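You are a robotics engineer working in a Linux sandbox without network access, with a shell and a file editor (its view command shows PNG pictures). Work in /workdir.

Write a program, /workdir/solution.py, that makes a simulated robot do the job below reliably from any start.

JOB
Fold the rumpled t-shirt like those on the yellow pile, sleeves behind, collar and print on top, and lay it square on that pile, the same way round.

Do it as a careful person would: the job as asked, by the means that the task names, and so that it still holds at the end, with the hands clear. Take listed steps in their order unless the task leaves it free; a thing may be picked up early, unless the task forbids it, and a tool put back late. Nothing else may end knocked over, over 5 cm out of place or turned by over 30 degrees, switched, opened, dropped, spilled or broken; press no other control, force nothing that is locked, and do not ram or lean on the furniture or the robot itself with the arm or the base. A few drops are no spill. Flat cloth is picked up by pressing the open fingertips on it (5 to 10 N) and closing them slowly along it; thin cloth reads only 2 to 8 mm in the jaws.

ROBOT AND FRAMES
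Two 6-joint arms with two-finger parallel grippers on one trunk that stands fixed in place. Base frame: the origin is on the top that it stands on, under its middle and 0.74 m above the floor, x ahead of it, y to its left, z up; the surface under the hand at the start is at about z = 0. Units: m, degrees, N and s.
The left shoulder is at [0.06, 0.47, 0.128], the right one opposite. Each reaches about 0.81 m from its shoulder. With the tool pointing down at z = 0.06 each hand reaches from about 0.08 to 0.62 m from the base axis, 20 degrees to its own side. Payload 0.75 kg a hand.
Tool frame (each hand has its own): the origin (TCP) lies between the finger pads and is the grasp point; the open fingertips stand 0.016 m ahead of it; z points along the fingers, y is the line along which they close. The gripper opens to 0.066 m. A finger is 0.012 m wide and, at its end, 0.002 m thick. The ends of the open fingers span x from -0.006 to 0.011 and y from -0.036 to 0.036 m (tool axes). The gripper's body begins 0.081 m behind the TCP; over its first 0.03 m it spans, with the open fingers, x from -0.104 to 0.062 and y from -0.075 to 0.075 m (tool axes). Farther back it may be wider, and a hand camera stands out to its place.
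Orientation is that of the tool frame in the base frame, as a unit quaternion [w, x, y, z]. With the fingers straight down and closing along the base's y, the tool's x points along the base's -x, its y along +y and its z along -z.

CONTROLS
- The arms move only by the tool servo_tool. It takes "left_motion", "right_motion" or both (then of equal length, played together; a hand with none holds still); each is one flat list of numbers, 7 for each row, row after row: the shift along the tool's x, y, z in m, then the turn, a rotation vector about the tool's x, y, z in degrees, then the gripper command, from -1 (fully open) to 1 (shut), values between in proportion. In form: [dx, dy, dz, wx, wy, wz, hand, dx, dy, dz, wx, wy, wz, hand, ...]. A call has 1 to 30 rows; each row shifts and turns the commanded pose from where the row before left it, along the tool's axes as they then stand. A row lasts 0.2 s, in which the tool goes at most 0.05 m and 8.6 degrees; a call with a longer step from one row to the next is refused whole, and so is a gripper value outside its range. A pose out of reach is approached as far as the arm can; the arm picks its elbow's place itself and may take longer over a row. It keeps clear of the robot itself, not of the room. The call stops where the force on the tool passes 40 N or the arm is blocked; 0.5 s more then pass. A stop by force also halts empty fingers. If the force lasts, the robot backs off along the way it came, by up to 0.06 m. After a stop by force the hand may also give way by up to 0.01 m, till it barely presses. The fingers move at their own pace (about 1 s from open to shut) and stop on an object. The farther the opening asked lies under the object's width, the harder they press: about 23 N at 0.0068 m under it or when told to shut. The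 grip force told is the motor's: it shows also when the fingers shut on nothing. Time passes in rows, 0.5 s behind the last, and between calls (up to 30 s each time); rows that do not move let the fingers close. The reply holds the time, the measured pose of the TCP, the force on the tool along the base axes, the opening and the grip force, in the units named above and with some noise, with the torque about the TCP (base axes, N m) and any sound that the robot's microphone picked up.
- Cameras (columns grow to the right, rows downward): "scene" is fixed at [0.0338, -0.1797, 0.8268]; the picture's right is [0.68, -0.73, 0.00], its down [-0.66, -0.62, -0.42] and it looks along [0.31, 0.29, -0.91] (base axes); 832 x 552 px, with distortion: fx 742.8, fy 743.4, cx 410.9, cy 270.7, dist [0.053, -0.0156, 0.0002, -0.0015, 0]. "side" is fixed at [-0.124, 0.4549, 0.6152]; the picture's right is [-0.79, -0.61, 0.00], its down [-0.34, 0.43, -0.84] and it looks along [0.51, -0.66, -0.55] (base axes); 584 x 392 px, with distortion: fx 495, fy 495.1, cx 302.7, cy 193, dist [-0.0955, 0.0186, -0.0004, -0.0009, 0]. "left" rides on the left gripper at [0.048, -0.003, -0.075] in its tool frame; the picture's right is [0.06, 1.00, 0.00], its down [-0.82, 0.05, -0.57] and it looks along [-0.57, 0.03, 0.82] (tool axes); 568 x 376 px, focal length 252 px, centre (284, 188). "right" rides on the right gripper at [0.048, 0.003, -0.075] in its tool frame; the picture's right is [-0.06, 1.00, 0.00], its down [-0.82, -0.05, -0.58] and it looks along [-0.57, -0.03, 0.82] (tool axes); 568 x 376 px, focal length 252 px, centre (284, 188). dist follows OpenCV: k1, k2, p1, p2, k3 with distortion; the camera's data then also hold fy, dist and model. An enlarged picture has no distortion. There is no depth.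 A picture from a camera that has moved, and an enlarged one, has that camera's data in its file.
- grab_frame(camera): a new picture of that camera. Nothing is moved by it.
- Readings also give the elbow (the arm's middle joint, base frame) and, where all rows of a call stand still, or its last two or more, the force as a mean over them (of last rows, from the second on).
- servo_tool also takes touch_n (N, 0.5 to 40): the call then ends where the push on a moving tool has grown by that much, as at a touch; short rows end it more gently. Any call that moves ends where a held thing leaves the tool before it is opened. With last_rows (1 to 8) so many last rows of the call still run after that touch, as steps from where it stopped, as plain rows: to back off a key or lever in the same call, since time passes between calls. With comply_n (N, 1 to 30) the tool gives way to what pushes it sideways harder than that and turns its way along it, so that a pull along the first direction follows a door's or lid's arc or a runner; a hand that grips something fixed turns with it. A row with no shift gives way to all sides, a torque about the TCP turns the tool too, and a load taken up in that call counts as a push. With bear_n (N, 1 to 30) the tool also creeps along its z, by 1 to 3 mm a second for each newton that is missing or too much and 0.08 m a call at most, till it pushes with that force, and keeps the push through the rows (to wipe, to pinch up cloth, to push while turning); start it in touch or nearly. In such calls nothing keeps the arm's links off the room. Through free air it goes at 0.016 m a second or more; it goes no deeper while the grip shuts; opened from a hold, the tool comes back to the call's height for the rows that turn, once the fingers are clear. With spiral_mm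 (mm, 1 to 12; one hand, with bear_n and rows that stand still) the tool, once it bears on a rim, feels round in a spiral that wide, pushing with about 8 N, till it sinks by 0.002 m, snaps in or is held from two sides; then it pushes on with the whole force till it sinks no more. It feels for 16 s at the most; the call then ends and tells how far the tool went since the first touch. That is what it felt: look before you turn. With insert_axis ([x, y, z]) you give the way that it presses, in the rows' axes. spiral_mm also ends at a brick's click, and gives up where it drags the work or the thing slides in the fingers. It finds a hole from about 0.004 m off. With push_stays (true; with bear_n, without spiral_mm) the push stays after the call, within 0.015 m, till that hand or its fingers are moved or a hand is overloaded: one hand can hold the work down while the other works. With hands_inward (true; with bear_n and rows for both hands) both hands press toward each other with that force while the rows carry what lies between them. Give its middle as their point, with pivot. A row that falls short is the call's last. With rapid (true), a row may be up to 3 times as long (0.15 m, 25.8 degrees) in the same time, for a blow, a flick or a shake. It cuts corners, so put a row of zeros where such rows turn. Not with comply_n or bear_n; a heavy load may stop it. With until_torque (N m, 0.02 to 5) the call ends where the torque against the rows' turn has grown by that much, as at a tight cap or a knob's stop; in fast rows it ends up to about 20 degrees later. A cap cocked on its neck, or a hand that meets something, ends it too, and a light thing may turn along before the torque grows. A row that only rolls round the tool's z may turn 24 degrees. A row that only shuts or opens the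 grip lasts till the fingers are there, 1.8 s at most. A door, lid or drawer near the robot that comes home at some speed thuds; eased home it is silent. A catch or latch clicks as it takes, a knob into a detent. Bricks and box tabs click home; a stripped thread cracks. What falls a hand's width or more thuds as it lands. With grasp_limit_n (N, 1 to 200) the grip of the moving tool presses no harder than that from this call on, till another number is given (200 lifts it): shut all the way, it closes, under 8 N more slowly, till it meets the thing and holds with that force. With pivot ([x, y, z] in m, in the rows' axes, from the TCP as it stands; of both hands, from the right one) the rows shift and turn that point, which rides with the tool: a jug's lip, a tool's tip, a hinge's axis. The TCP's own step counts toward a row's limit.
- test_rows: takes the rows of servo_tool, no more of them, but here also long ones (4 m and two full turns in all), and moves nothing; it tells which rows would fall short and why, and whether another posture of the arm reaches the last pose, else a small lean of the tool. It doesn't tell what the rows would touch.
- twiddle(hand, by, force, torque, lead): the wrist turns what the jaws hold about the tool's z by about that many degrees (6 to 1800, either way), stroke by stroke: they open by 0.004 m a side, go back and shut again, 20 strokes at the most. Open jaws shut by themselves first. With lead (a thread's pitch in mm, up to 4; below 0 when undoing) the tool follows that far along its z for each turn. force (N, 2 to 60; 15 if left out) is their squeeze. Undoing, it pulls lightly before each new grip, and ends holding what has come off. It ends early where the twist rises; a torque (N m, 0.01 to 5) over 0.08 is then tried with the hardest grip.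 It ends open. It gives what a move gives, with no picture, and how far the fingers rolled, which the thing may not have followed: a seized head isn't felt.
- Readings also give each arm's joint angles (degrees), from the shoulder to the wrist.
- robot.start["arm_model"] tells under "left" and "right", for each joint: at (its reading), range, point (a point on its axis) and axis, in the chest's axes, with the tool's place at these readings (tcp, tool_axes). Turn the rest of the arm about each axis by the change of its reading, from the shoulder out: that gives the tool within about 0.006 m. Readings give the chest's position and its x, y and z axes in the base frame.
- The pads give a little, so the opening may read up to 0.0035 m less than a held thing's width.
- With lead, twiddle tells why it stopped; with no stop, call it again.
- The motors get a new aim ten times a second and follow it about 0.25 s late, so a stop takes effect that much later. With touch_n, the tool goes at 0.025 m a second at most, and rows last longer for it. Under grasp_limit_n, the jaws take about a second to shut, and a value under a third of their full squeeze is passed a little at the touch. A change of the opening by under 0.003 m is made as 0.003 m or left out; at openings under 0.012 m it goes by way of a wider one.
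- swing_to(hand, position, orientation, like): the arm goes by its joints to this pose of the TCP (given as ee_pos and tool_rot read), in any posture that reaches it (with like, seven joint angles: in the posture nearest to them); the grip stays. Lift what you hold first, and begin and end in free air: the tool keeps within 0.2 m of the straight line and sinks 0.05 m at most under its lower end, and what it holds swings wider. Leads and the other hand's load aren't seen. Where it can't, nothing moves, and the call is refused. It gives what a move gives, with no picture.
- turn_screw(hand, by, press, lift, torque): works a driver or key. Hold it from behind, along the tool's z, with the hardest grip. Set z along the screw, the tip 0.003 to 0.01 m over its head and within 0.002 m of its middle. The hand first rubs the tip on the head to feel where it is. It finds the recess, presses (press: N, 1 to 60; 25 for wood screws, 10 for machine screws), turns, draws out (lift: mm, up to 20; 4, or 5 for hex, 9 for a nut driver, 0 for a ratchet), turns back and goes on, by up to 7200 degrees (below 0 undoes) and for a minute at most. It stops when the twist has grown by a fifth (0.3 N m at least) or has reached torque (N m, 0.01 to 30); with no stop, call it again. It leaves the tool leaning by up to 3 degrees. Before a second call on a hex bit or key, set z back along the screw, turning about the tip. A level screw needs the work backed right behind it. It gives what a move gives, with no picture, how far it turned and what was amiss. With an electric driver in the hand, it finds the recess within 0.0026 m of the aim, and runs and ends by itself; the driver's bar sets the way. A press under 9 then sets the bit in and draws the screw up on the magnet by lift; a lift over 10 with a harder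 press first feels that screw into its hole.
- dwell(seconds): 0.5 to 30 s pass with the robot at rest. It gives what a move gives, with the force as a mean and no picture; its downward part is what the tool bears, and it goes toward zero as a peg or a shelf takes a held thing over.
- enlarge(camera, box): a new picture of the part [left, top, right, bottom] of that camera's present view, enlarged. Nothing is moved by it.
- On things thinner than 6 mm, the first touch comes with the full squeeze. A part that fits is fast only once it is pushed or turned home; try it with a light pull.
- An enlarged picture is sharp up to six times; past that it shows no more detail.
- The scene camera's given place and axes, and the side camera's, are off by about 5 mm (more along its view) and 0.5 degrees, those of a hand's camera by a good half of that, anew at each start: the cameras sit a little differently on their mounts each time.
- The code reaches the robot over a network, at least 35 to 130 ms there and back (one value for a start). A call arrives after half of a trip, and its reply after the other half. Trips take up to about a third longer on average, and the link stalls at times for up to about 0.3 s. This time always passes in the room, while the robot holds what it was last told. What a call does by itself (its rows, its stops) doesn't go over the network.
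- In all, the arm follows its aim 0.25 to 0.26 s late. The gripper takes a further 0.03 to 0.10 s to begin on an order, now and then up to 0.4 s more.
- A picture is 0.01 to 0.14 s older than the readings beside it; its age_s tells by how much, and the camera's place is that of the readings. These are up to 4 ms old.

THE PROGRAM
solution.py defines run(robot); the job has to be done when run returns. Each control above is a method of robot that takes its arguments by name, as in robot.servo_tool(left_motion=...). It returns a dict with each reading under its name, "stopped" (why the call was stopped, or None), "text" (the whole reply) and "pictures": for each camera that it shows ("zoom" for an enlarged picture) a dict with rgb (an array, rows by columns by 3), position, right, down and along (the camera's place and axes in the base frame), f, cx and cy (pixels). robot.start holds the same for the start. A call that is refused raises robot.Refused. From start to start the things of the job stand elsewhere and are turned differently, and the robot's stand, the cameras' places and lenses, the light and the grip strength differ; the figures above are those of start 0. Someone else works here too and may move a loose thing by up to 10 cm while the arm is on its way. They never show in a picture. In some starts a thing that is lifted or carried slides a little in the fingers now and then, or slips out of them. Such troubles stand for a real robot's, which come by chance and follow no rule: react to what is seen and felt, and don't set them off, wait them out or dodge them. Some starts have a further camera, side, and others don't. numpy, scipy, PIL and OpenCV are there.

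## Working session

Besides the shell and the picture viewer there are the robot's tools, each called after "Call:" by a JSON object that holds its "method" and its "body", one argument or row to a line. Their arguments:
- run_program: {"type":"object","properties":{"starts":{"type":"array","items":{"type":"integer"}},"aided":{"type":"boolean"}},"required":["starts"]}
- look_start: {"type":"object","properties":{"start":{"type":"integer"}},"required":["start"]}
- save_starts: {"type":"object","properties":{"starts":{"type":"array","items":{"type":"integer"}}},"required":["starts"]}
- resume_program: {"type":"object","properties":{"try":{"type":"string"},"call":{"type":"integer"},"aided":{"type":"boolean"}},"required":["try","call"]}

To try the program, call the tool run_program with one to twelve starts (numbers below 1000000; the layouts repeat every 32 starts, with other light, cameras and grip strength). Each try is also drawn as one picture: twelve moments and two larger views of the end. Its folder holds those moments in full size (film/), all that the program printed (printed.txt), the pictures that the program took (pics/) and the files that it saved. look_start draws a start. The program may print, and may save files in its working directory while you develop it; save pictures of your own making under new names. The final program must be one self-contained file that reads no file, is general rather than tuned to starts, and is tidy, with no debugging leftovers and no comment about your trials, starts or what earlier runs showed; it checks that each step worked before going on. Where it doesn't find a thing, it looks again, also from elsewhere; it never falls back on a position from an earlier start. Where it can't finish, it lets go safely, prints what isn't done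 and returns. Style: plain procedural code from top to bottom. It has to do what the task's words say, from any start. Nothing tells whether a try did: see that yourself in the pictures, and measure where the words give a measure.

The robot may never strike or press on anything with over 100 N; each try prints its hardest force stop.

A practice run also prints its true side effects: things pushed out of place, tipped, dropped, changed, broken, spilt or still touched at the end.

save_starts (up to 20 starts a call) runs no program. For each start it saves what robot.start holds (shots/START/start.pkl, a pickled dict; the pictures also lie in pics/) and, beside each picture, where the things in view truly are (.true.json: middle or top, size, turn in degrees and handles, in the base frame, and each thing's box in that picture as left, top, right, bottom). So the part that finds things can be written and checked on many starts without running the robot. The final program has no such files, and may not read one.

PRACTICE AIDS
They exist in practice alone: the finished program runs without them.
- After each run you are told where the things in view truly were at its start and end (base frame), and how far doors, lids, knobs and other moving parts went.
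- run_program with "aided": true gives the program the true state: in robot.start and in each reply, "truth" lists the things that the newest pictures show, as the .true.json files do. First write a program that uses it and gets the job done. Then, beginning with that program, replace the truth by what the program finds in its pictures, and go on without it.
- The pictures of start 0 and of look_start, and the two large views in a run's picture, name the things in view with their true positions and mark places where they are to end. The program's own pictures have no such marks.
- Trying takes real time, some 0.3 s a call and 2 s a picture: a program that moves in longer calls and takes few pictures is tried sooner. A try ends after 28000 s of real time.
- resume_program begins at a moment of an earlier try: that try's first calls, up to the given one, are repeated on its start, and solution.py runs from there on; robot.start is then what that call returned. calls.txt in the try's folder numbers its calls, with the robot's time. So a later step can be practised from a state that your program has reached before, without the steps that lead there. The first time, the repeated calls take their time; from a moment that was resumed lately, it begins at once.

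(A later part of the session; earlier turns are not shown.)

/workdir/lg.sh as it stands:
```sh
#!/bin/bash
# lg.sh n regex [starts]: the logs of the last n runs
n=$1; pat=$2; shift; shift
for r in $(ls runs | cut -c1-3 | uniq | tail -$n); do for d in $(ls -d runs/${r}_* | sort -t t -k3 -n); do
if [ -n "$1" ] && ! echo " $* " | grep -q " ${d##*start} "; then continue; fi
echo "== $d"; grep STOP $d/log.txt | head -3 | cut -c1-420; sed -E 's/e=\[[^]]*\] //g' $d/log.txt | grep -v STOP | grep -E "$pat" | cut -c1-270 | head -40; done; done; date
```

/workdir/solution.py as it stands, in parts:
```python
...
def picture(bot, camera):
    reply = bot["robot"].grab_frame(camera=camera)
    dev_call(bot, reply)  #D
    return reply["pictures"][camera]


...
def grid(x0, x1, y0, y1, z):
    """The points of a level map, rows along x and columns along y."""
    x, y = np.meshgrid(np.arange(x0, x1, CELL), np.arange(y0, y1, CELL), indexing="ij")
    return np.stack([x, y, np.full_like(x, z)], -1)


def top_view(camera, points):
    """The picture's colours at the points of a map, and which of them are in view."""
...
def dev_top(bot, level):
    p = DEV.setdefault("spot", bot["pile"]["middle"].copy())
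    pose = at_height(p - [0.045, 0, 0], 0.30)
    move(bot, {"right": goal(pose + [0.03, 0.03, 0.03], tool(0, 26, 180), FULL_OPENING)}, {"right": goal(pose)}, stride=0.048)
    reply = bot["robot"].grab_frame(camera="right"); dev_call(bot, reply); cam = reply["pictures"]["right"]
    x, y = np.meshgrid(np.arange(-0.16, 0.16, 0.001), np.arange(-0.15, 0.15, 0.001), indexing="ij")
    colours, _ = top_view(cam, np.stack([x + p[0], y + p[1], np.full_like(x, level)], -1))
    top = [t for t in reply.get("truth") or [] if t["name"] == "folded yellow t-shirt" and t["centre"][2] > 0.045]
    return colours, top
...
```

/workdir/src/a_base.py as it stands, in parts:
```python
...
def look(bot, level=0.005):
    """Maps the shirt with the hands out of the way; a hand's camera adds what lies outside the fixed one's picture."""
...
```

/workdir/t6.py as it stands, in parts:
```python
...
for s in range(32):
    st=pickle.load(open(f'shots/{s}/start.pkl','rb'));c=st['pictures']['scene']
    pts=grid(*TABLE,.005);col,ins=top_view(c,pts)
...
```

View /workdir/v/a.png

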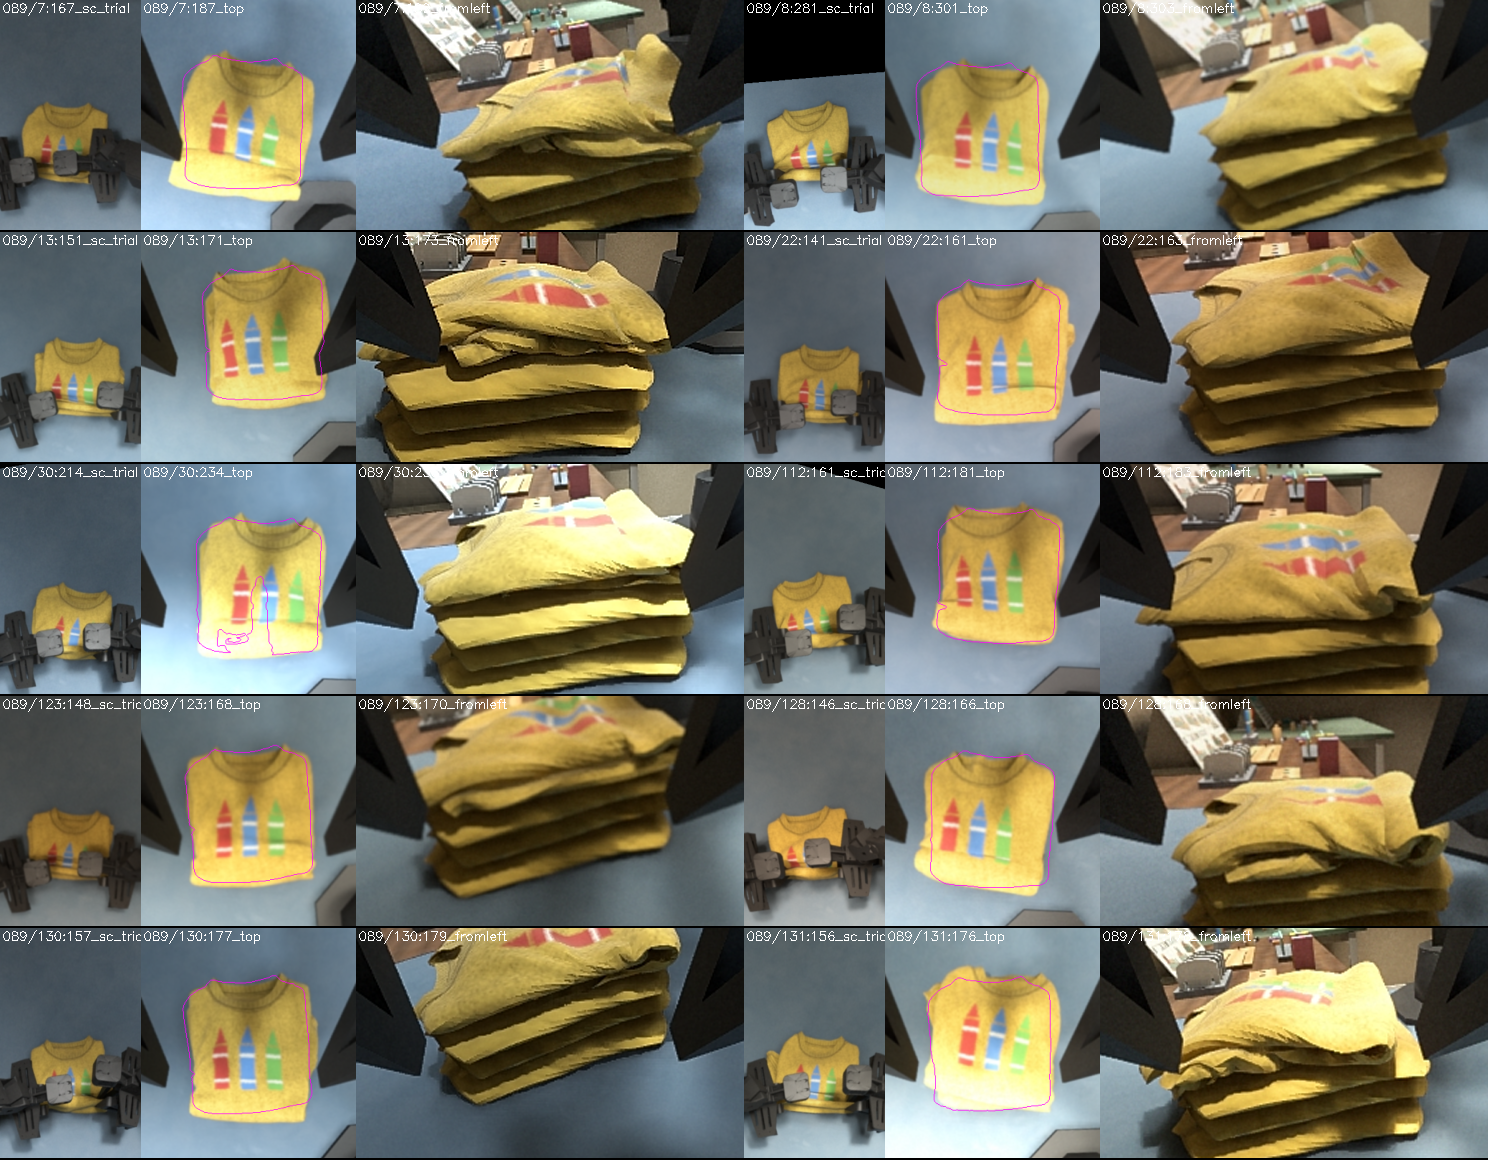

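```bash
cd /workdir && grep STOP runs/089_start115/log.txt | cut -c200-900; tail -8 runs/089_start115/log.txt | cut -c1-250 ; ./lg.sh 1 "pinch|crease" 21 | cut -c1-200 | head -14; ./multi.py last look 170 21 30 8
```

```text
he tool passed its limit at 47 N (the readings are from after the stop); ] l: p=[0.5295, 0.1145, 0.0565] aim=[0.5275, 0.1148, 0.0569] F=[8.5, -4.3, 2.5] j=[28.4, 37.6, 0.0, 73.9, 35.7, 50.4, 33.9] r: p=[0.5536, -0.1074, 0.0493] aim=[0.5548, -0.1043, 0.0524] F=[2.5, 0.8, 0.9] j=[23.9, 50.4, 0.0, 54.8, 45.3, 67.5, 24.6]
#82 look t=147.0 err {left=[-0.01, 0.011, 0.0] right=[-0.006, 0.007, 0.0]} own [[0.5420 0.0520 0.0110] [0.5460 -0.0560 0.0180] [0.2620 -0.0370 0.0240] [0.2480 0.0190 0.0260]] neck [0.1760 -0.0400 0.0020] 0.5600 0.0350
#82 follow 0.4982 6.0000 [0.0, 0.018, 0.0]
#82 body now {hem=[0.552, 0.0063, 0.0] heading=8.0452}
#82 strip [0.0899 -0.1044] [0.0912 -0.0958] [0.0899 -0.0858] [0.0951 -0.0786] -0.0072 0.3841
#85 match left [0.542, 0.0783] shift [-0.008, -0.002] total [-0.018, 0.009] score 0.9679
#86 match right [0.5575, -0.0802] shift [-0.004, -0.002] total [-0.01, 0.005] score 0.9815
#87 NOTE stopped in row 10 (right hand): the force on the tool passed its limit at 47 N (the readings are from after the stop); the commanded pose is now the measured one 
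#87 STOP stopped in row 10 (right hand): the force on the tool passed its limit at 47 N (the readings are from after the stop); the commanded pose is now the measured one [right hand): the force on the tool passed its limit at 47 N (the readings are 
== runs/089_start21
#15 pinch t=17.9 l: p=[0.2472, 0.1408, 0.0219] miss=[-0.0006, -0.0013] Fz=9.0 gap=0.0042; r: p=[0.2997, -0.0757, 0.018] miss=[-0.0027, 0.005] Fz=10.8 gap=0.0019;
#31 pinch t=48.2 l: p=[0.5563, 0.0279, 0.0162] miss=[0.0002, -0.0052] Fz=7.3 gap=0.0022; r: p=[0.1533, 0.0009, 0.0192] miss=[0.0024, 0.0029] Fz=11.0 gap=0.0029;
#48 pinch t=72.1 l: p=[0.4433, 0.1575, 0.02] miss=[-0.0002, -0.0009] Fz=7.9 gap=0.0016; r: p=[0.4693, -0.0965, 0.0148] miss=[-0.0002, 0.0052] Fz=11.6 gap=0.0016;
#48 crease 0.2579
#68 pinch t=101.1 l: p=[0.2545, 0.2235, 0.0192] miss=[0.0006, -0.0037] Fz=8.4 gap=0.0032; r: p=[0.2767, -0.1756, 0.0184] miss=[0.0012, 0.0045] Fz=12.1 gap=0.0045;
#85 pinch t=124.7 l: p=[0.4903, 0.1433, 0.0209] miss=[-0.0007, 0.0003] Fz=8.6 gap=0.0019; r: p=[0.4867, -0.1106, 0.015] miss=[-0.0003, 0.0054] Fz=8.7 gap=0.0016;
#85 crease 0.2960
#104 pinch t=152.9 l: p=[0.2405, 0.2203, 0.0183] miss=[0.0019, -0.0026] Fz=9.5 gap=0.0038; r: p=[0.2661, -0.1815, 0.0193] miss=[-0.0003, 0.0007] Fz=9.3 gap=0.0029;
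#121 pinch t=176.2 l: p=[0.519, 0.1327, 0.0212] miss=[0.0011, -0.0021] Fz=7.9 gap=0.0019; r: p=[0.5054, -0.1222, 0.0146] miss=[-0.0019, 0.0041] Fz=12.5 gap=0.0019;
#121 crease 0.3027
#141 pinch t=201.7 l: p=[0.2466, 0.2178, 0.019] miss=[0.0014, -0.0032] Fz=9.0 gap=0.0038; r: p=[0.2616, -0.1806, 0.0189] miss=[0.0005, 0.0028] Fz=13.5 gap=0.0026;
#157 pinch t=224.5 l: p=[0.5095, 0.1452, 0.0211] miss=[-0.0005, -0.0008] Fz=7.2 gap=0.0019; r: p=[0.5072, -0.1121, 0.0145] miss=[-0.0008, 0.0039] Fz=11.4 gap=0.0019;
#157 crease 0.3020
```

View /workdir/v/a.png

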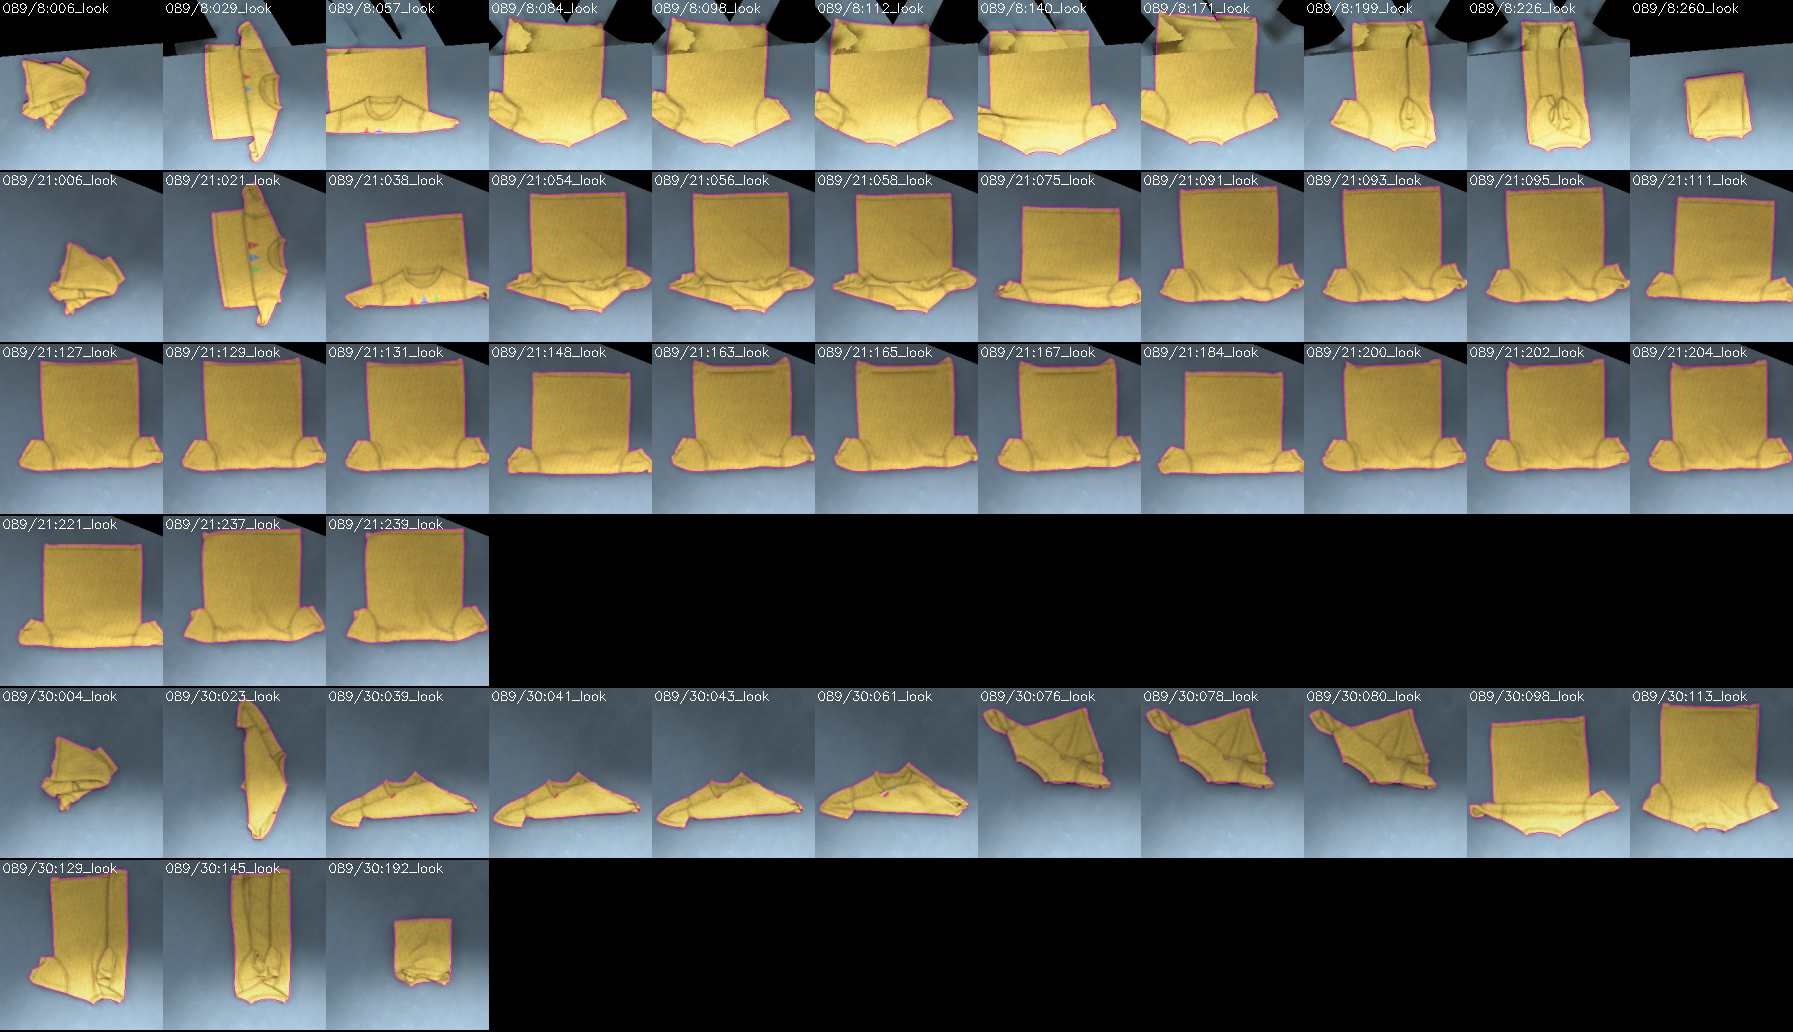

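```bash
cd /workdir && python3 - <<'E'
import glob,re,numpy as np
for d in sorted(glob.glob('runs/089_*'),key=lambda d:int(d.split('start')[1])):
    L=open(d+'/log.txt').read().split('\n')
    if not any('END' in l for l in L): continue
    mm=lambda a:np.round(1000*np.array(a)).astype(int)
    looks=[l for l in L if ' look ' in l]
    def own(l): 
        s=re.search(r'own (\[\[.*?\]\]) neck (\[.*?\])',l); f=lambda t:np.array([float(x) for x in re.findall(r'-?\d+\.\d+',t)]).reshape(-1,3)
        return f(s[1]),f(s[2])[0]
    out=[]
    for l in looks[-2:]:
        o,n=own(l); out.append(str(mm(o[:2]-[n[0],n[1],0]).tolist()))
    t=[l for l in L if 'half trial' in l][0]; h=np.array(eval(re.search(r'hem (\[\[.*?\]\])',t)[1].replace(' ',','))); n=np.array(eval(re.search(r'neck (\[.*?\])',t)[1].replace(' ',',')))
    e=[l for l in L if 'END' in l][0]
    print(d[9:],'strip',out[0],'packet',out[1],'trial',(h-[n[0],n[1],0]).tolist(),'neck',n[:2],t[t.index('hands'):],'\n      ',e[e.index('neck'):e.index('cuffs')])
E
./fin.py last 200 22 130 131 7 13 112 123 128; python3 - <<'E'
import glob,cv2,numpy as np
rows=[]
for s in (22,130,131,7,13,112,123,128):
    fs=sorted(glob.glob(f'/workdir/runs/089_start{s}/d*look.png'))[-4:]
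    ims=[cv2.imread(fs[0])[30:265,65:300],cv2.imread(fs[2])[30:265,130:270],cv2.resize(cv2.imread(fs[3])[120:250,135:265],(235,235),interpolation=cv2.INTER_CUBIC)]
    r=np.hstack(ims); cv2.putText(r,str(s),(2,14),0,.5,(255,255,255),1); rows.append(r)
rows.append(rows[0]*0)
cv2.imwrite('/workdir/v/a.png',np.vstack([np.hstack(rows[i:i+3]) for i in (0,3,6)]))
E
```

```text
start7 strip [[351, 92, 14], [349, 22, 20]] packet [[26, 43, 16], [61, -61, 10]] trial [[-53, 74, 7], [-81, -71, 2]] neck [400   2] hands [[240 72 36] [242 -58 42]] [0.0073 0.0081] 
       neck [88 -17] hem [[14 30] [3 -66]] 
start8 strip [[366, 85, 16], [353, -12, 34]] packet [[-1, 51, 8], [45, -10, 8]] trial [[-35, 46, 14], [-39, -32, 13]] neck [386  10] hands [[236 72 34] [251 -65 38]] [0.0078 0.0076] 
       neck [86 -26] hem [[59 15] [35 -24]] 
start13 strip [[368, 36, 14], [360, -57, 22]] packet [[9, 55, 10], [10, -58, 12]] trial [[-25, 88, 11], [-60, -100, 8]] neck [401  -6] hands [[245 61 36] [233 -83 36]] [0.0073 0.0058] 
       neck [93 9] hem [[41 32] [47 -80]] 
start22 strip [[358, 68, 15], [371, -31, 22]] packet [[9, 57, 6], [5, -36, 8]] trial [[-25, 76, 8], [-53, -87, 24]] neck [381 -28] hands [[232 61 35] [226 -74 36]] [0.0077 0.0082] 
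       neck [85 -8] hem [[56 43] [39 -121]] 
start30 strip [[357, 71, 12], [374, -13, 18]] packet [[-2, 64, 9], [-1, -18, 7]] trial [[-17, 86, 6], [-47, -33, 17]] neck [362 -30] hands [[222 64 35] [218 -62 37]] [0.0076 0.0070] 
       neck [85 -20] hem [[52 36] [66 -49]] 
start112 strip [[361, 53, 18], [365, -12, 19]] packet [[-9, 14, 3], [7, -55, 9]] trial [[-18, 13, 9], [-25, -87, 6]] neck [380  32] hands [[247 67 33] [244 -67 38]] [0.0079 0.0067] 
       neck [98 13] hem [[72 5] [52 -53]] 
start123 strip [[361, 64, 21], [356, -23, 22]] packet [[4, 57, 8], [-7, -42, 5]] trial [[-11, 79, 11], [-19, -65, 10]] neck [378  -5] hands [[240 72 35] [237 -68 36]] [0.0072 0.0081] 
       neck [86 -10] hem [[65 40] [61 -64]] 
start128 strip [[359, 52, 12], [361, -4, 16]] packet [[-10, 29, 3], [3, -27, 4]] trial [[-19, 38, 5], [-9, -91, 5]] neck [376  21] hands [[237 67 35] [243 -68 36]] [0.0092 0.0070] 
       neck [86 10] hem [[62 45] [63 -44]] 
start130 strip [[361, 49, 17], [359, -14, 22]] packet [[6, 29, 6], [2, -25, 4]] trial [[-24, 40, 9], [-43, -89, 8]] neck [392   4] hands [[242 64 34] [242 -62 38]] [0.0083 0.0078] 
       neck [86 -10] hem [[53 13] [35 -101]] 
start131 strip [[371, 72, 7], [360, -44, 22]] packet [[43, 80, 39], [17, -56, 16]] trial [[-33, 127, 8], [-56, -64, 5]] neck [398 -19] hands [[233 65 36] [234 -76 36]] [0.0080 0.0068] 
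       neck [106 -31] hem [[90 71] [55 -53]] 
```

View /workdir/v/a.png

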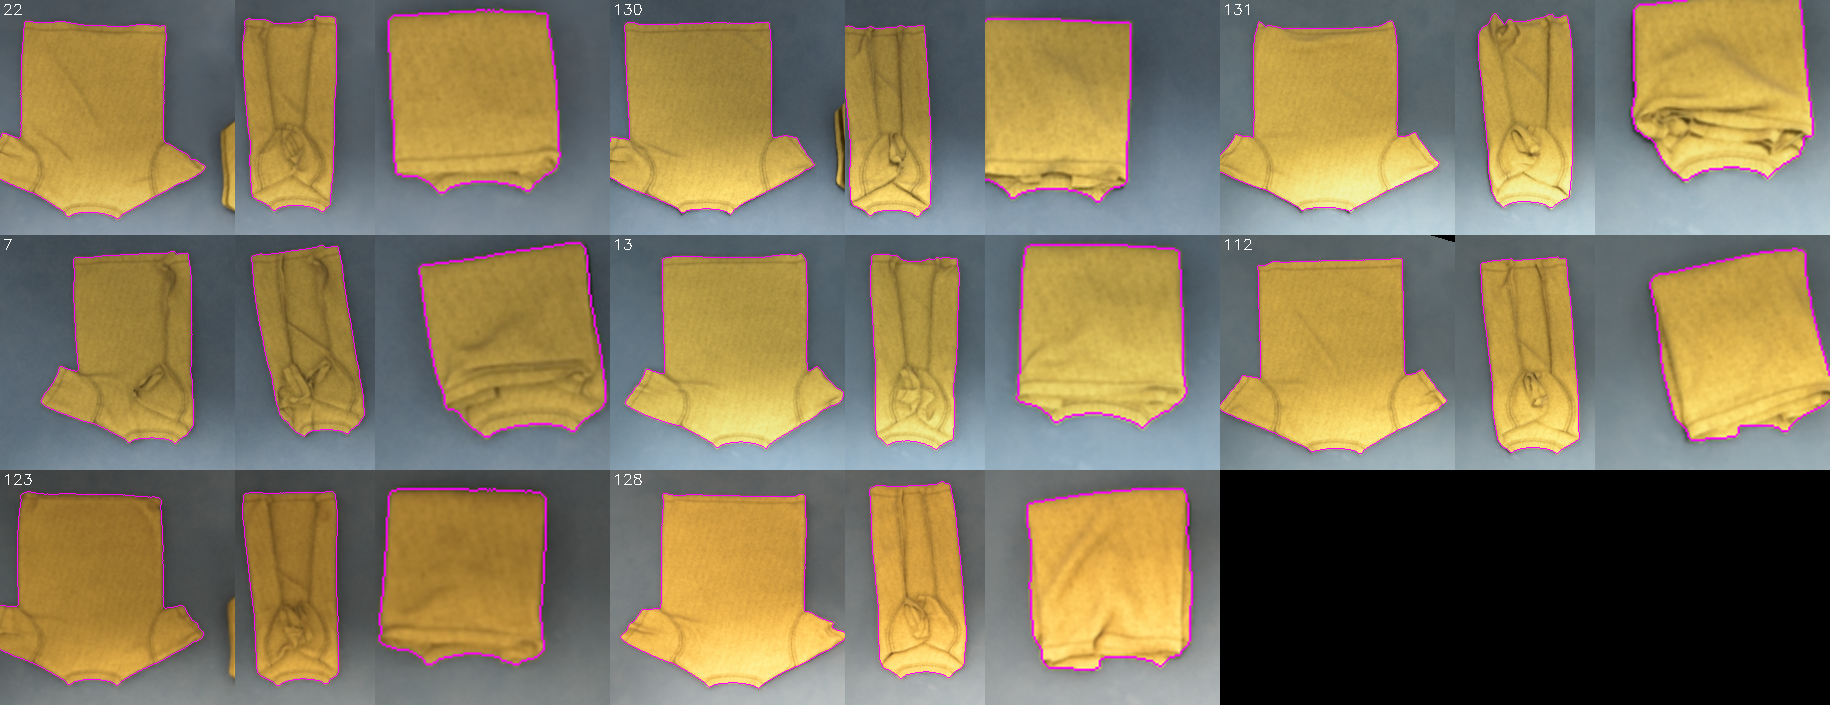

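```bash
cd /workdir && ls shots | tr '\n' ' ' && python3 - <<'E'
import pickle,glob,json,numpy as np,cv2
from solution import *
ims=[]
for s in range(32):
    try: st=pickle.load(open(f'shots/{s}/start.pkl','rb'))
    except: continue
    tr=[t for f in glob.glob(f'shots/{s}/pics/*.true.json') for t in (lambda j: j if isinstance(j,list) else j.get('things',j))(json.load(open(f)))]
    y=[t for t in tr if isinstance(t,dict) and t['name']=='folded yellow t-shirt']
    c=np.array(max(y,key=lambda t:t['centre'][2])['centre']) if y else np.array([0.303,-0.315,0.05])
    cam=st['pictures']['scene']
    col,ins=top_view(cam,grid(c[0]-0.14,c[0]+0.14,c[1]-0.14,c[1]+0.14,0.06))
    im=np.ascontiguousarray(col[:140,:140].astype(np.uint8)[::-1,::-1,::-1]); cv2.putText(im,str(s)+('s' if 'side' in st['pictures'] else ''),(2,12),0,.45,(255,255,255),1); ims.append(im)
while len(ims)%11: ims.append(ims[0]*0)
cv2.imwrite('v/a.png',np.vstack([np.hstack(ims[i:i+11]) for i in range(0,len(ims),11)]))
E
```

```text
0 1 10 11 12 13 14 15 16 17 18 19 2 20 21 22 23 24 25 26 27 28 29 3 30 31 4 5 6 7 8 9 
```

View /workdir/v/a.png

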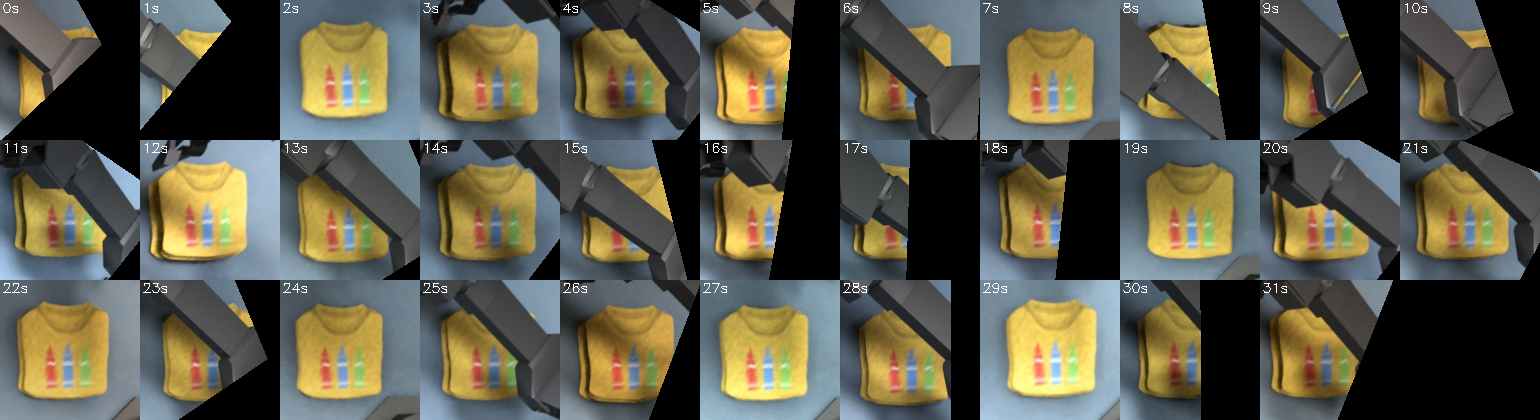

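```bash
cd /workdir && ./lg.sh 1 "pinch|folded|side |body now|half frame" 7 131 | cut -c1-215; ./sc.py last -7: 1.7 7 131
```

```text
== runs/089_start7
#14 pinch t=16.4 l: p=[0.2682, 0.1132, 0.0201] miss=[0.0023, -0.0014] Fz=7.1 gap=0.0045; r: p=[0.3572, -0.0684, 0.0193] miss=[-0.0023, -0.0026] Fz=9.0 gap=0.0017;
#29 pinch t=46.7 l: p=[0.5413, 0.0063, 0.0224] miss=[0.0006, -0.004] Fz=9.5 gap=0.0039; r: p=[0.132, 0.0268, 0.0187] miss=[0.0013, -0.0012] Fz=11.9 gap=0.0034;
#45 pinch t=71.1 l: p=[0.4692, 0.2347, 0.0172] miss=[0.001, -0.0004] Fz=10.3 gap=0.0025; r: p=[0.478, -0.0115, 0.0248] miss=[0.002, 0.0005] Fz=10.2 gap=0.0017;
#61 pinch t=103.2 r: p=[0.5168, -0.045, 0.0214] miss=[-0.0002, 0.0018] Fz=3.8 gap=0.0; l: p=[0.2509, -0.117, 0.016] miss=[0.0006, -0.0025] Fz=11.4 gap=0.0025;
#65 pinch t=108.1 r: p=[0.5147, -0.0417, 0.0204] miss=[-0.0003, 0.0016] Fz=6.2 gap=0.0;
#69 pinch t=112.5 r: p=[0.5117, -0.0373, 0.0225] miss=[-0.0014, 0.0025] Fz=9.4 gap=0.0025;
#69 side right {hem=[0.5388, 0.0743, 0.0] heading=-6.2166} {hem=[0.532, -0.025, 0.0] heading=0.0000} [[0.0120 -0.1382] [0.2710 -0.2134]]
#71 folded t=118.2 l: p=[0.2682, -0.0268, 0.021] F=[7.8, -16.4, 0.2] gap=0.0025; r: p=[0.5243, -0.0627, 0.0273] F=[-15.3, -17.8, 1.2] gap=0.0022;
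#75 body now {hem=[0.5508, -0.0217, 0.0] heading=0.7834}
#83 pinch t=136.4 l: p=[0.5387, 0.1212, 0.0192] miss=[-0.0003, -0.0019] Fz=6.1 gap=0.0; r: p=[0.2634, 0.1895, 0.0271] miss=[0.0025, 0.0023] Fz=9.0 gap=0.0042;
#88 pinch t=142.2 l: p=[0.5367, 0.1155, 0.019] miss=[-0.0001, -0.0042] Fz=7.6 gap=0.0;
#94 pinch t=148.8 l: p=[0.5402, 0.1141, 0.0189] miss=[0.0056, -0.0023] Fz=7.7 gap=0.0;
#98 body now {hem=[0.5548, 0.0083, 0.0] heading=3.7834}
#106 pinch t=168.6 l: p=[0.5312, 0.1495, 0.0177] miss=[-0.0019, -0.0058] Fz=10.5 gap=0.0022; r: p=[0.2546, 0.1949, 0.0274] miss=[-0.0004, 0.0017] Fz=11.4 gap=0.0042;
#106 side left {hem=[0.5548, 0.0083, 0.0] heading=3.7834} {hem=[0.5548, 0.0083, 0.0] heading=3.7834} [[0.0174 0.1414] [0.2910 0.1885]]
#108 folded t=173.1 l: p=[0.5413, 0.0561, 0.0353] F=[-2.9, 3.1, 3.9] gap=0.0022; r: p=[0.2667, 0.0285, 0.0284] F=[6.6, 13.7, 4.2] gap=0.0042;
#112 body now {hem=[0.5588, 0.0183, 0.0] heading=7.7834}
#122 pinch t=196.8 l: p=[0.5587, 0.088, 0.0219] miss=[-0.0, -0.0035] Fz=8.8 gap=0.0031; r: p=[0.5772, -0.0428, 0.032] miss=[-0.0005, -0.0004] Fz=8.2 gap=0.0031;
#124 half frame {hem=[0.2052, -0.0422, 0.0] heading=10.3570} 0.1490
#125 folded t=202.0 l: p=[0.2839, 0.0477, 0.0918] F=[-0.2, -0.8, 6.1] gap=0.0031; r: p=[0.3099, -0.0908, 0.0695] F=[9.6, 10.2, -4.3] gap=0.0028;
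#156 pinch t=248.8 l: p=[0.3633, 0.054, 0.0267] miss=[0.0002, 0.0008] Fz=3.7 gap=0.0073; r: p=[0.3879, -0.0706, 0.0344] miss=[-0.0008, -0.0026] Fz=4.3 gap=0.0087;
== runs/089_start131
#13 pinch t=13.6 l: p=[0.3411, 0.1847, 0.0174] miss=[0.0041, -0.0033] Fz=9.9 gap=0.0022; r: p=[0.3754, -0.0142, 0.0181] miss=[-0.0027, 0.0067] Fz=8.9 gap=0.002;
#28 pinch t=44.5 l: p=[0.557, -0.0143, 0.0255] miss=[-0.002, -0.0076] Fz=10.6 gap=0.0028; r: p=[0.1577, 0.0216, 0.0161] miss=[-0.0008, -0.0026] Fz=14.6 gap=0.003;
#45 pinch t=70.5 l: p=[0.4548, 0.2118, 0.0143] miss=[0.0006, -0.0031] Fz=11.8 gap=0.0022; r: p=[0.4627, -0.0384, 0.018] miss=[-0.0005, 0.0046] Fz=9.6 gap=0.002;
#62 pinch t=107.9 r: p=[0.5343, -0.071, 0.0202] miss=[-0.0007, 0.007] Fz=12.7 gap=0.0022; l: p=[0.2503, -0.1734, 0.0173] miss=[-0.0043, -0.004] Fz=9.9 gap=0.0044;
#62 side right {hem=[0.532, 0.058, 0.0] heading=0.0000} {hem=[0.534, -0.01, 0.0] heading=0.0000} [[-0.0020 -0.1360] [0.2704 -0.2114]]
#64 folded t=112.9 l: p=[0.2596, -0.0213, 0.0195] F=[7.7, -15.6, -2.7] gap=0.0028; r: p=[0.5356, -0.0617, 0.0345] F=[3.9, 3.9, 3.2] gap=0.0022;
#68 body now {hem=[0.542, -0.002, 0.0] heading=1.0000}
#79 pinch t=130.5 l: p=[0.5443, 0.1149, 0.0194] miss=[-0.0037, -0.0072] Fz=10.8 gap=0.0022; r: p=[0.2703, 0.2016, 0.0158] miss=[0.003, 0.0019] Fz=9.5 gap=0.0026;
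#79 side left {hem=[0.542, -0.002, 0.0] heading=1.0000} {hem=[0.542, -0.002, 0.0] heading=1.0000} [[-0.0003 0.1321] [0.2722 0.2054]]
#81 folded t=135.4 l: p=[0.5458, 0.043, 0.0325] F=[0.8, -1.0, 3.3] gap=0.0022; r: p=[0.2685, -0.0036, 0.0242] F=[7.3, 11.7, -4.4] gap=0.0026;
#85 body now {hem=[0.544, 0.002, 0.0] heading=2.0000}
#96 pinch t=160.0 l: p=[0.5418, 0.0641, 0.0158] miss=[0.002, -0.0028] Fz=10.5 gap=0.0018; r: p=[0.5509, -0.0714, 0.0205] miss=[-0.0009, 0.0039] Fz=8.7 gap=0.0032;
#102 pinch t=166.7 l: p=[0.5371, 0.0619, 0.0181] miss=[0.0003, -0.0024] Fz=6.8 gap=0.0018;
#109 pinch t=178.3 l: p=[0.5358, 0.0602, 0.0152] miss=[0.002, -0.0014] Fz=8.5 gap=0.0036;
#111 half frame {hem=[0.2139, -0.0238, 0.0] heading=5.4819} 0.1508
#112 folded t=184.2 l: p=[0.291, 0.048, 0.0851] F=[4.1, -6.8, 2.8] gap=0.0034; r: p=[0.301, -0.093, 0.0843] F=[6.0, 9.1, -0.1] gap=0.0028;
#145 pinch t=235.5 l: p=[0.3807, 0.0602, 0.0149] miss=[0.0013, 0.0006] Fz=4.3 gap=0.0082; r: p=[0.395, -0.0803, 0.0243] miss=[-0.0007, -0.0002] Fz=6.1 gap=0.0068;
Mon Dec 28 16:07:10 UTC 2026
```

View /workdir/v/a.png

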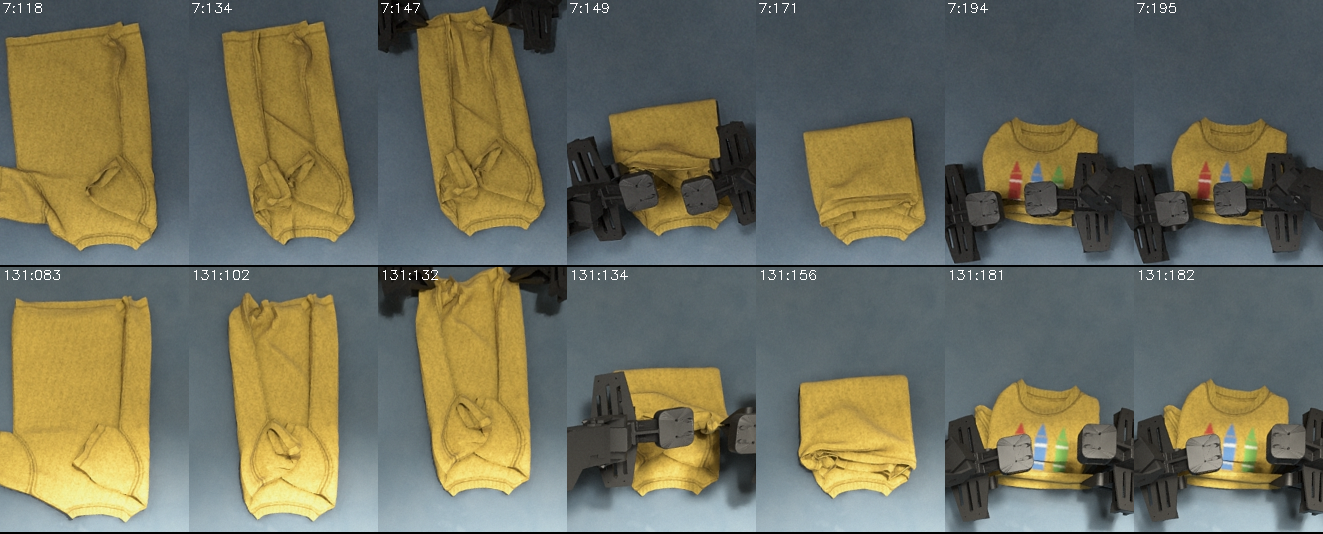

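```bash
cd /workdir && python3 - <<'E'
import glob,re
for run in ('089','086'):
  for d in sorted(glob.glob(f'runs/{run}_*'),key=lambda d:int(d.split('start')[1])):
    out=''
    for l in open(d+'/log.txt'):
        w=l.split()
        if len(w)<2: continue
        if w[1]=='look': out+='|' if not out.endswith('|') else ''
        if w[1]=='flat': out+='FLAT '
        if w[1]=='strip': out+='STRIP '
        if w[1]=='pinch':
            out+=' '+''.join(f"{h}{round(float(g)*1e4)}"+(f"(F{float(F):.0f})" if float(g)<0.0013 else '') for h,F,g in re.findall(r'([lr]): p=.*?Fz=([-\d.]+) gap=([\d.]+)',l))+' '
    print(d[5:].replace('_start','/'),re.sub(' +',' ',out)[:260])
E
grep -n "corner" src_v10/d_fold.py | head; grep -h "flat {" -A0 runs/089_*/log.txt | wc -l
```

```text
089/7 | l45r17 | l39r34 | l25r17 |FLAT r0(F4)l25 r0(F6) r25 | l0(F6)r42 l0(F8) l0(F8) | l22r42 |STRIP l31r31 | l73r87 
089/8 | l32r16 | l27r24 | l19r24 |FLAT | l30r43 | l24r22 |FLAT r24l38 | l19r19 |STRIP l32r24 | l86r78 
089/13 | l25r15 | l21r37 | l21r16 |FLAT r22l34 | l22r42 |STRIP l25r22 | l79r60 
089/21 | l42r19 | l22r29 | l16r16 |FLAT | l32r45 | l19r16 |FLAT | l38r29 | l19r19 |FLAT | l38r26 | l19r19 |FLAT | l26r32 | l19r19 |FLAT | l32r32 | l26r19 |FLAT |
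089/22 | l40r18 | l24r61 | l21r22 |FLAT r19l34 | l24r34 |STRIP l29r30 | l80r86 
089/30 | l0(F8)r18 l28 | l30r36 | l22r32 | l22r18 |FLAT | l34r28 | l20r16 |FLAT r22l44 | l24r40 |STRIP l20r20 l20r22 l54 | l80r74 
089/112 | l44r19 | l45r36 | l18r16 |FLAT r23l19 | l0(F8)r34 l18 |STRIP l26r16 r16 r44 | l85r70 
089/115 | l35r18 | l23r44 | l28r21 |FLAT r25l41 | l16r37 |STRIP 
089/123 | l49r20 | l20r41 | l20r20 |FLAT r23l41 | l32r41 |STRIP l20r26 l32 | l78r84 
089/128 | l34r19 | l36r36 | l20r17 |FLAT r24l20 | l0(F7)r27 l19 |STRIP l26r22 | l100r71 
089/130 | l57r17 | l27r29 | l22r21 |FLAT r24l41 | l0(F10)r39 l18 |STRIP l20r35 l29 | l88r83 
089/131 | l22r20 | l28r30 | l22r20 |FLAT r22l44 | l22r26 |STRIP l18r32 l18 l36 | l82r68 
086/1 | l30r22 | l26r37 | l26r19 |FLAT r26l41 | l22r30 |STRIP l15r33 l37 | l78r67 
086/2 | l33r22 | l32r25 | l19r16 r16 r30 |FLAT r22l69 | l0(F12)r42 l19 |STRIP l25r33 | l83r95 
086/7 | l50r20 | l36r48 | l20r28 |FLAT r31l45 | l28r31 |STRIP l31r20 r20 r34 | l67r78 
086/10 | l26r18 | l42r18 | l31r23 |FLAT r21l21 | l23r16 r23 |STRIP l29r36 | l91r75 
086/13 | l34r16 r32 | l37r33 | l16r18 l25 |FLAT r19l19 | l22r39 |STRIP l30r19 r0(F8) r37 | l76r72 
086/21 | l42r19 | l38r42 | l22r19 |FLAT r26l38 | l26r22 |STRIP l19r0(F10) l19r19 l22r45 | l83r64 
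086/22 | l32r18 | l26r32 | l18r18 |FLAT r26l48 | l22r42 |STRIP l26r24 | l85r77 
086/30 | l18r18 | l36r22 | l16r16 l24r18 |FLAT r22l42 | l22r24 |STRIP l24r32 | l84r80 
11:        corner = cells.min(0)
13:        stamp[tuple((cells - corner).T)] = 1 / len(cells)
16:            best = (score, turn, CELL * np.append(np.array([row, column]) - 60 - corner, 0))
34:    """Folds the side next to a hand in over the back: that hand takes the hem's corner, the other one the cuff.
40:    corner = hem_corner(view, body, sign, 0.004)
43:    grips = {hand: (corner, level_tool(hand, corner, body["heading"])),
37
```

```bash
cd /workdir && ./lg.sh 1 "look|pinch|match" 30 | sed -E 's/err \{[^}]*\}//' | cut -c1-230 | head -16; ls runs/089_start30/pics | grep png | head -14 | tr '\n' ' '; python3 - <<'E'
import cv2,glob,numpy as np
d='/workdir/runs/089_start30/'
f=sorted(glob.glob(d+'d*look.png'))
L=[cv2.resize(cv2.imread(x)[40:270,60:290],(420,420),interpolation=cv2.INTER_CUBIC) for x in (f[0],f[1],f[2],f[5])]
p=sorted(glob.glob(d+'pics/*left.png'))[1:3]+sorted(glob.glob(d+'pics/*right.png'))[2:3]
P=np.hstack([cv2.imread(x) for x in p]); L=np.hstack(L); w=max(P.shape[1],L.shape[1])
cv2.imwrite('/workdir/v/a.png',np.vstack([np.pad(x,((0,0),(0,w-x.shape[1]),(0,0))) for x in (L,P)]))
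E
```

```text
== runs/089_start30
#4 look t=3.7  own [[0.4230 0.0560 0.0020] [0.3650 0.1260 0.0150] [0.2930 0.1490 0.0110] [0.3490 -0.0540 0.0010]] neck [0.2330 0.1040 0.0150] 0.2400 0.0600
#6 match left [0.3129, 0.1464] shift [-0.014, -0.002] total [-0.014, -0.002] score 0.9777
#7 match right [0.387, -0.0602] shift [-0.016, -0.006] total [-0.016, -0.006] score 0.9860
#13 pinch t=14.0 l: p=[0.2993, 0.142, 0.0252] miss=[0.0004, -0.0024] Fz=8.2 gap=0.0; r: p=[0.3681, -0.0611, 0.0194] miss=[-0.0029, 0.0051] Fz=9.5 gap=0.0018;
#17 pinch t=24.2 l: p=[0.3005, 0.1398, 0.0235] miss=[0.0017, -0.0006] Fz=5.7 gap=0.0028;
#23 look t=38.5  own [[0.2910 0.0450 0.0060] [0.2100 -0.0140 0.0030] [0.1420 0.0030 0.0010] [0.5510 0.0350 0.0040]] neck [0.3440 -0.0770 0.0020] 0.3400 0.0470
#25 match left [0.5568, 0.0374] shift [0.0, 0.004] total [-0.014, 0.002] score 0.9760
#26 match right [0.1664, -0.0023] shift [0.002, 0.002] total [-0.014, -0.004] score 0.9658
#32 pinch t=55.2 l: p=[0.5415, 0.0303, 0.0225] miss=[-0.0013, -0.0091] Fz=13.1 gap=0.003; r: p=[0.1554, -0.0043, 0.019] miss=[0.003, 0.002] Fz=10.0 gap=0.0036;
#39 look t=70.6  own [[0.3240 0.0020 0.0020] [0.2630 -0.1030 0.0050] [0.2340 -0.1630 0.0040] [0.2090 0.2650 0.0100]] neck [0.3110 0.0560 0.0040] 0.3100 0.0510
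#41 look t=71.7  own [[0.3240 0.0020 0.0020] [0.2630 -0.1030 0.0050] [0.2340 -0.1630 0.0040] [0.2090 0.2650 0.0100]] neck [0.3110 0.0560 0.0040] 0.3100 0.0510
#43 look t=72.8  own [[0.3240 0.0020 0.0020] [0.2630 -0.1030 0.0050] [0.2340 -0.1630 0.0040] [0.2090 0.2650 0.0100]] neck [0.3110 0.0560 0.0040] 0.3100 0.0510
#45 match left [0.215, 0.252] shift [0.0, -0.004] total [-0.014, -0.004] score 0.9575
#46 match right [0.2447, -0.1507] shift [0.0, 0.0] total [-0.015, -0.005] score 0.9662
#52 pinch t=82.2 l: p=[0.2014, 0.2456, 0.0196] miss=[0.0004, -0.0024] Fz=11.2 gap=0.0022; r: p=[0.2294, -0.1524, 0.02] miss=[-0.0003, 0.0033] Fz=11.2 gap=0.0032;
000_left.png 000_right.png 000_scene.png 000_side.png 002_right.png 004_scene.png 006_left.png 007_right.png 028_scene.png 031_left.png 032_right.png 049_scene.png 051_scene.png 053_scene.png 
```

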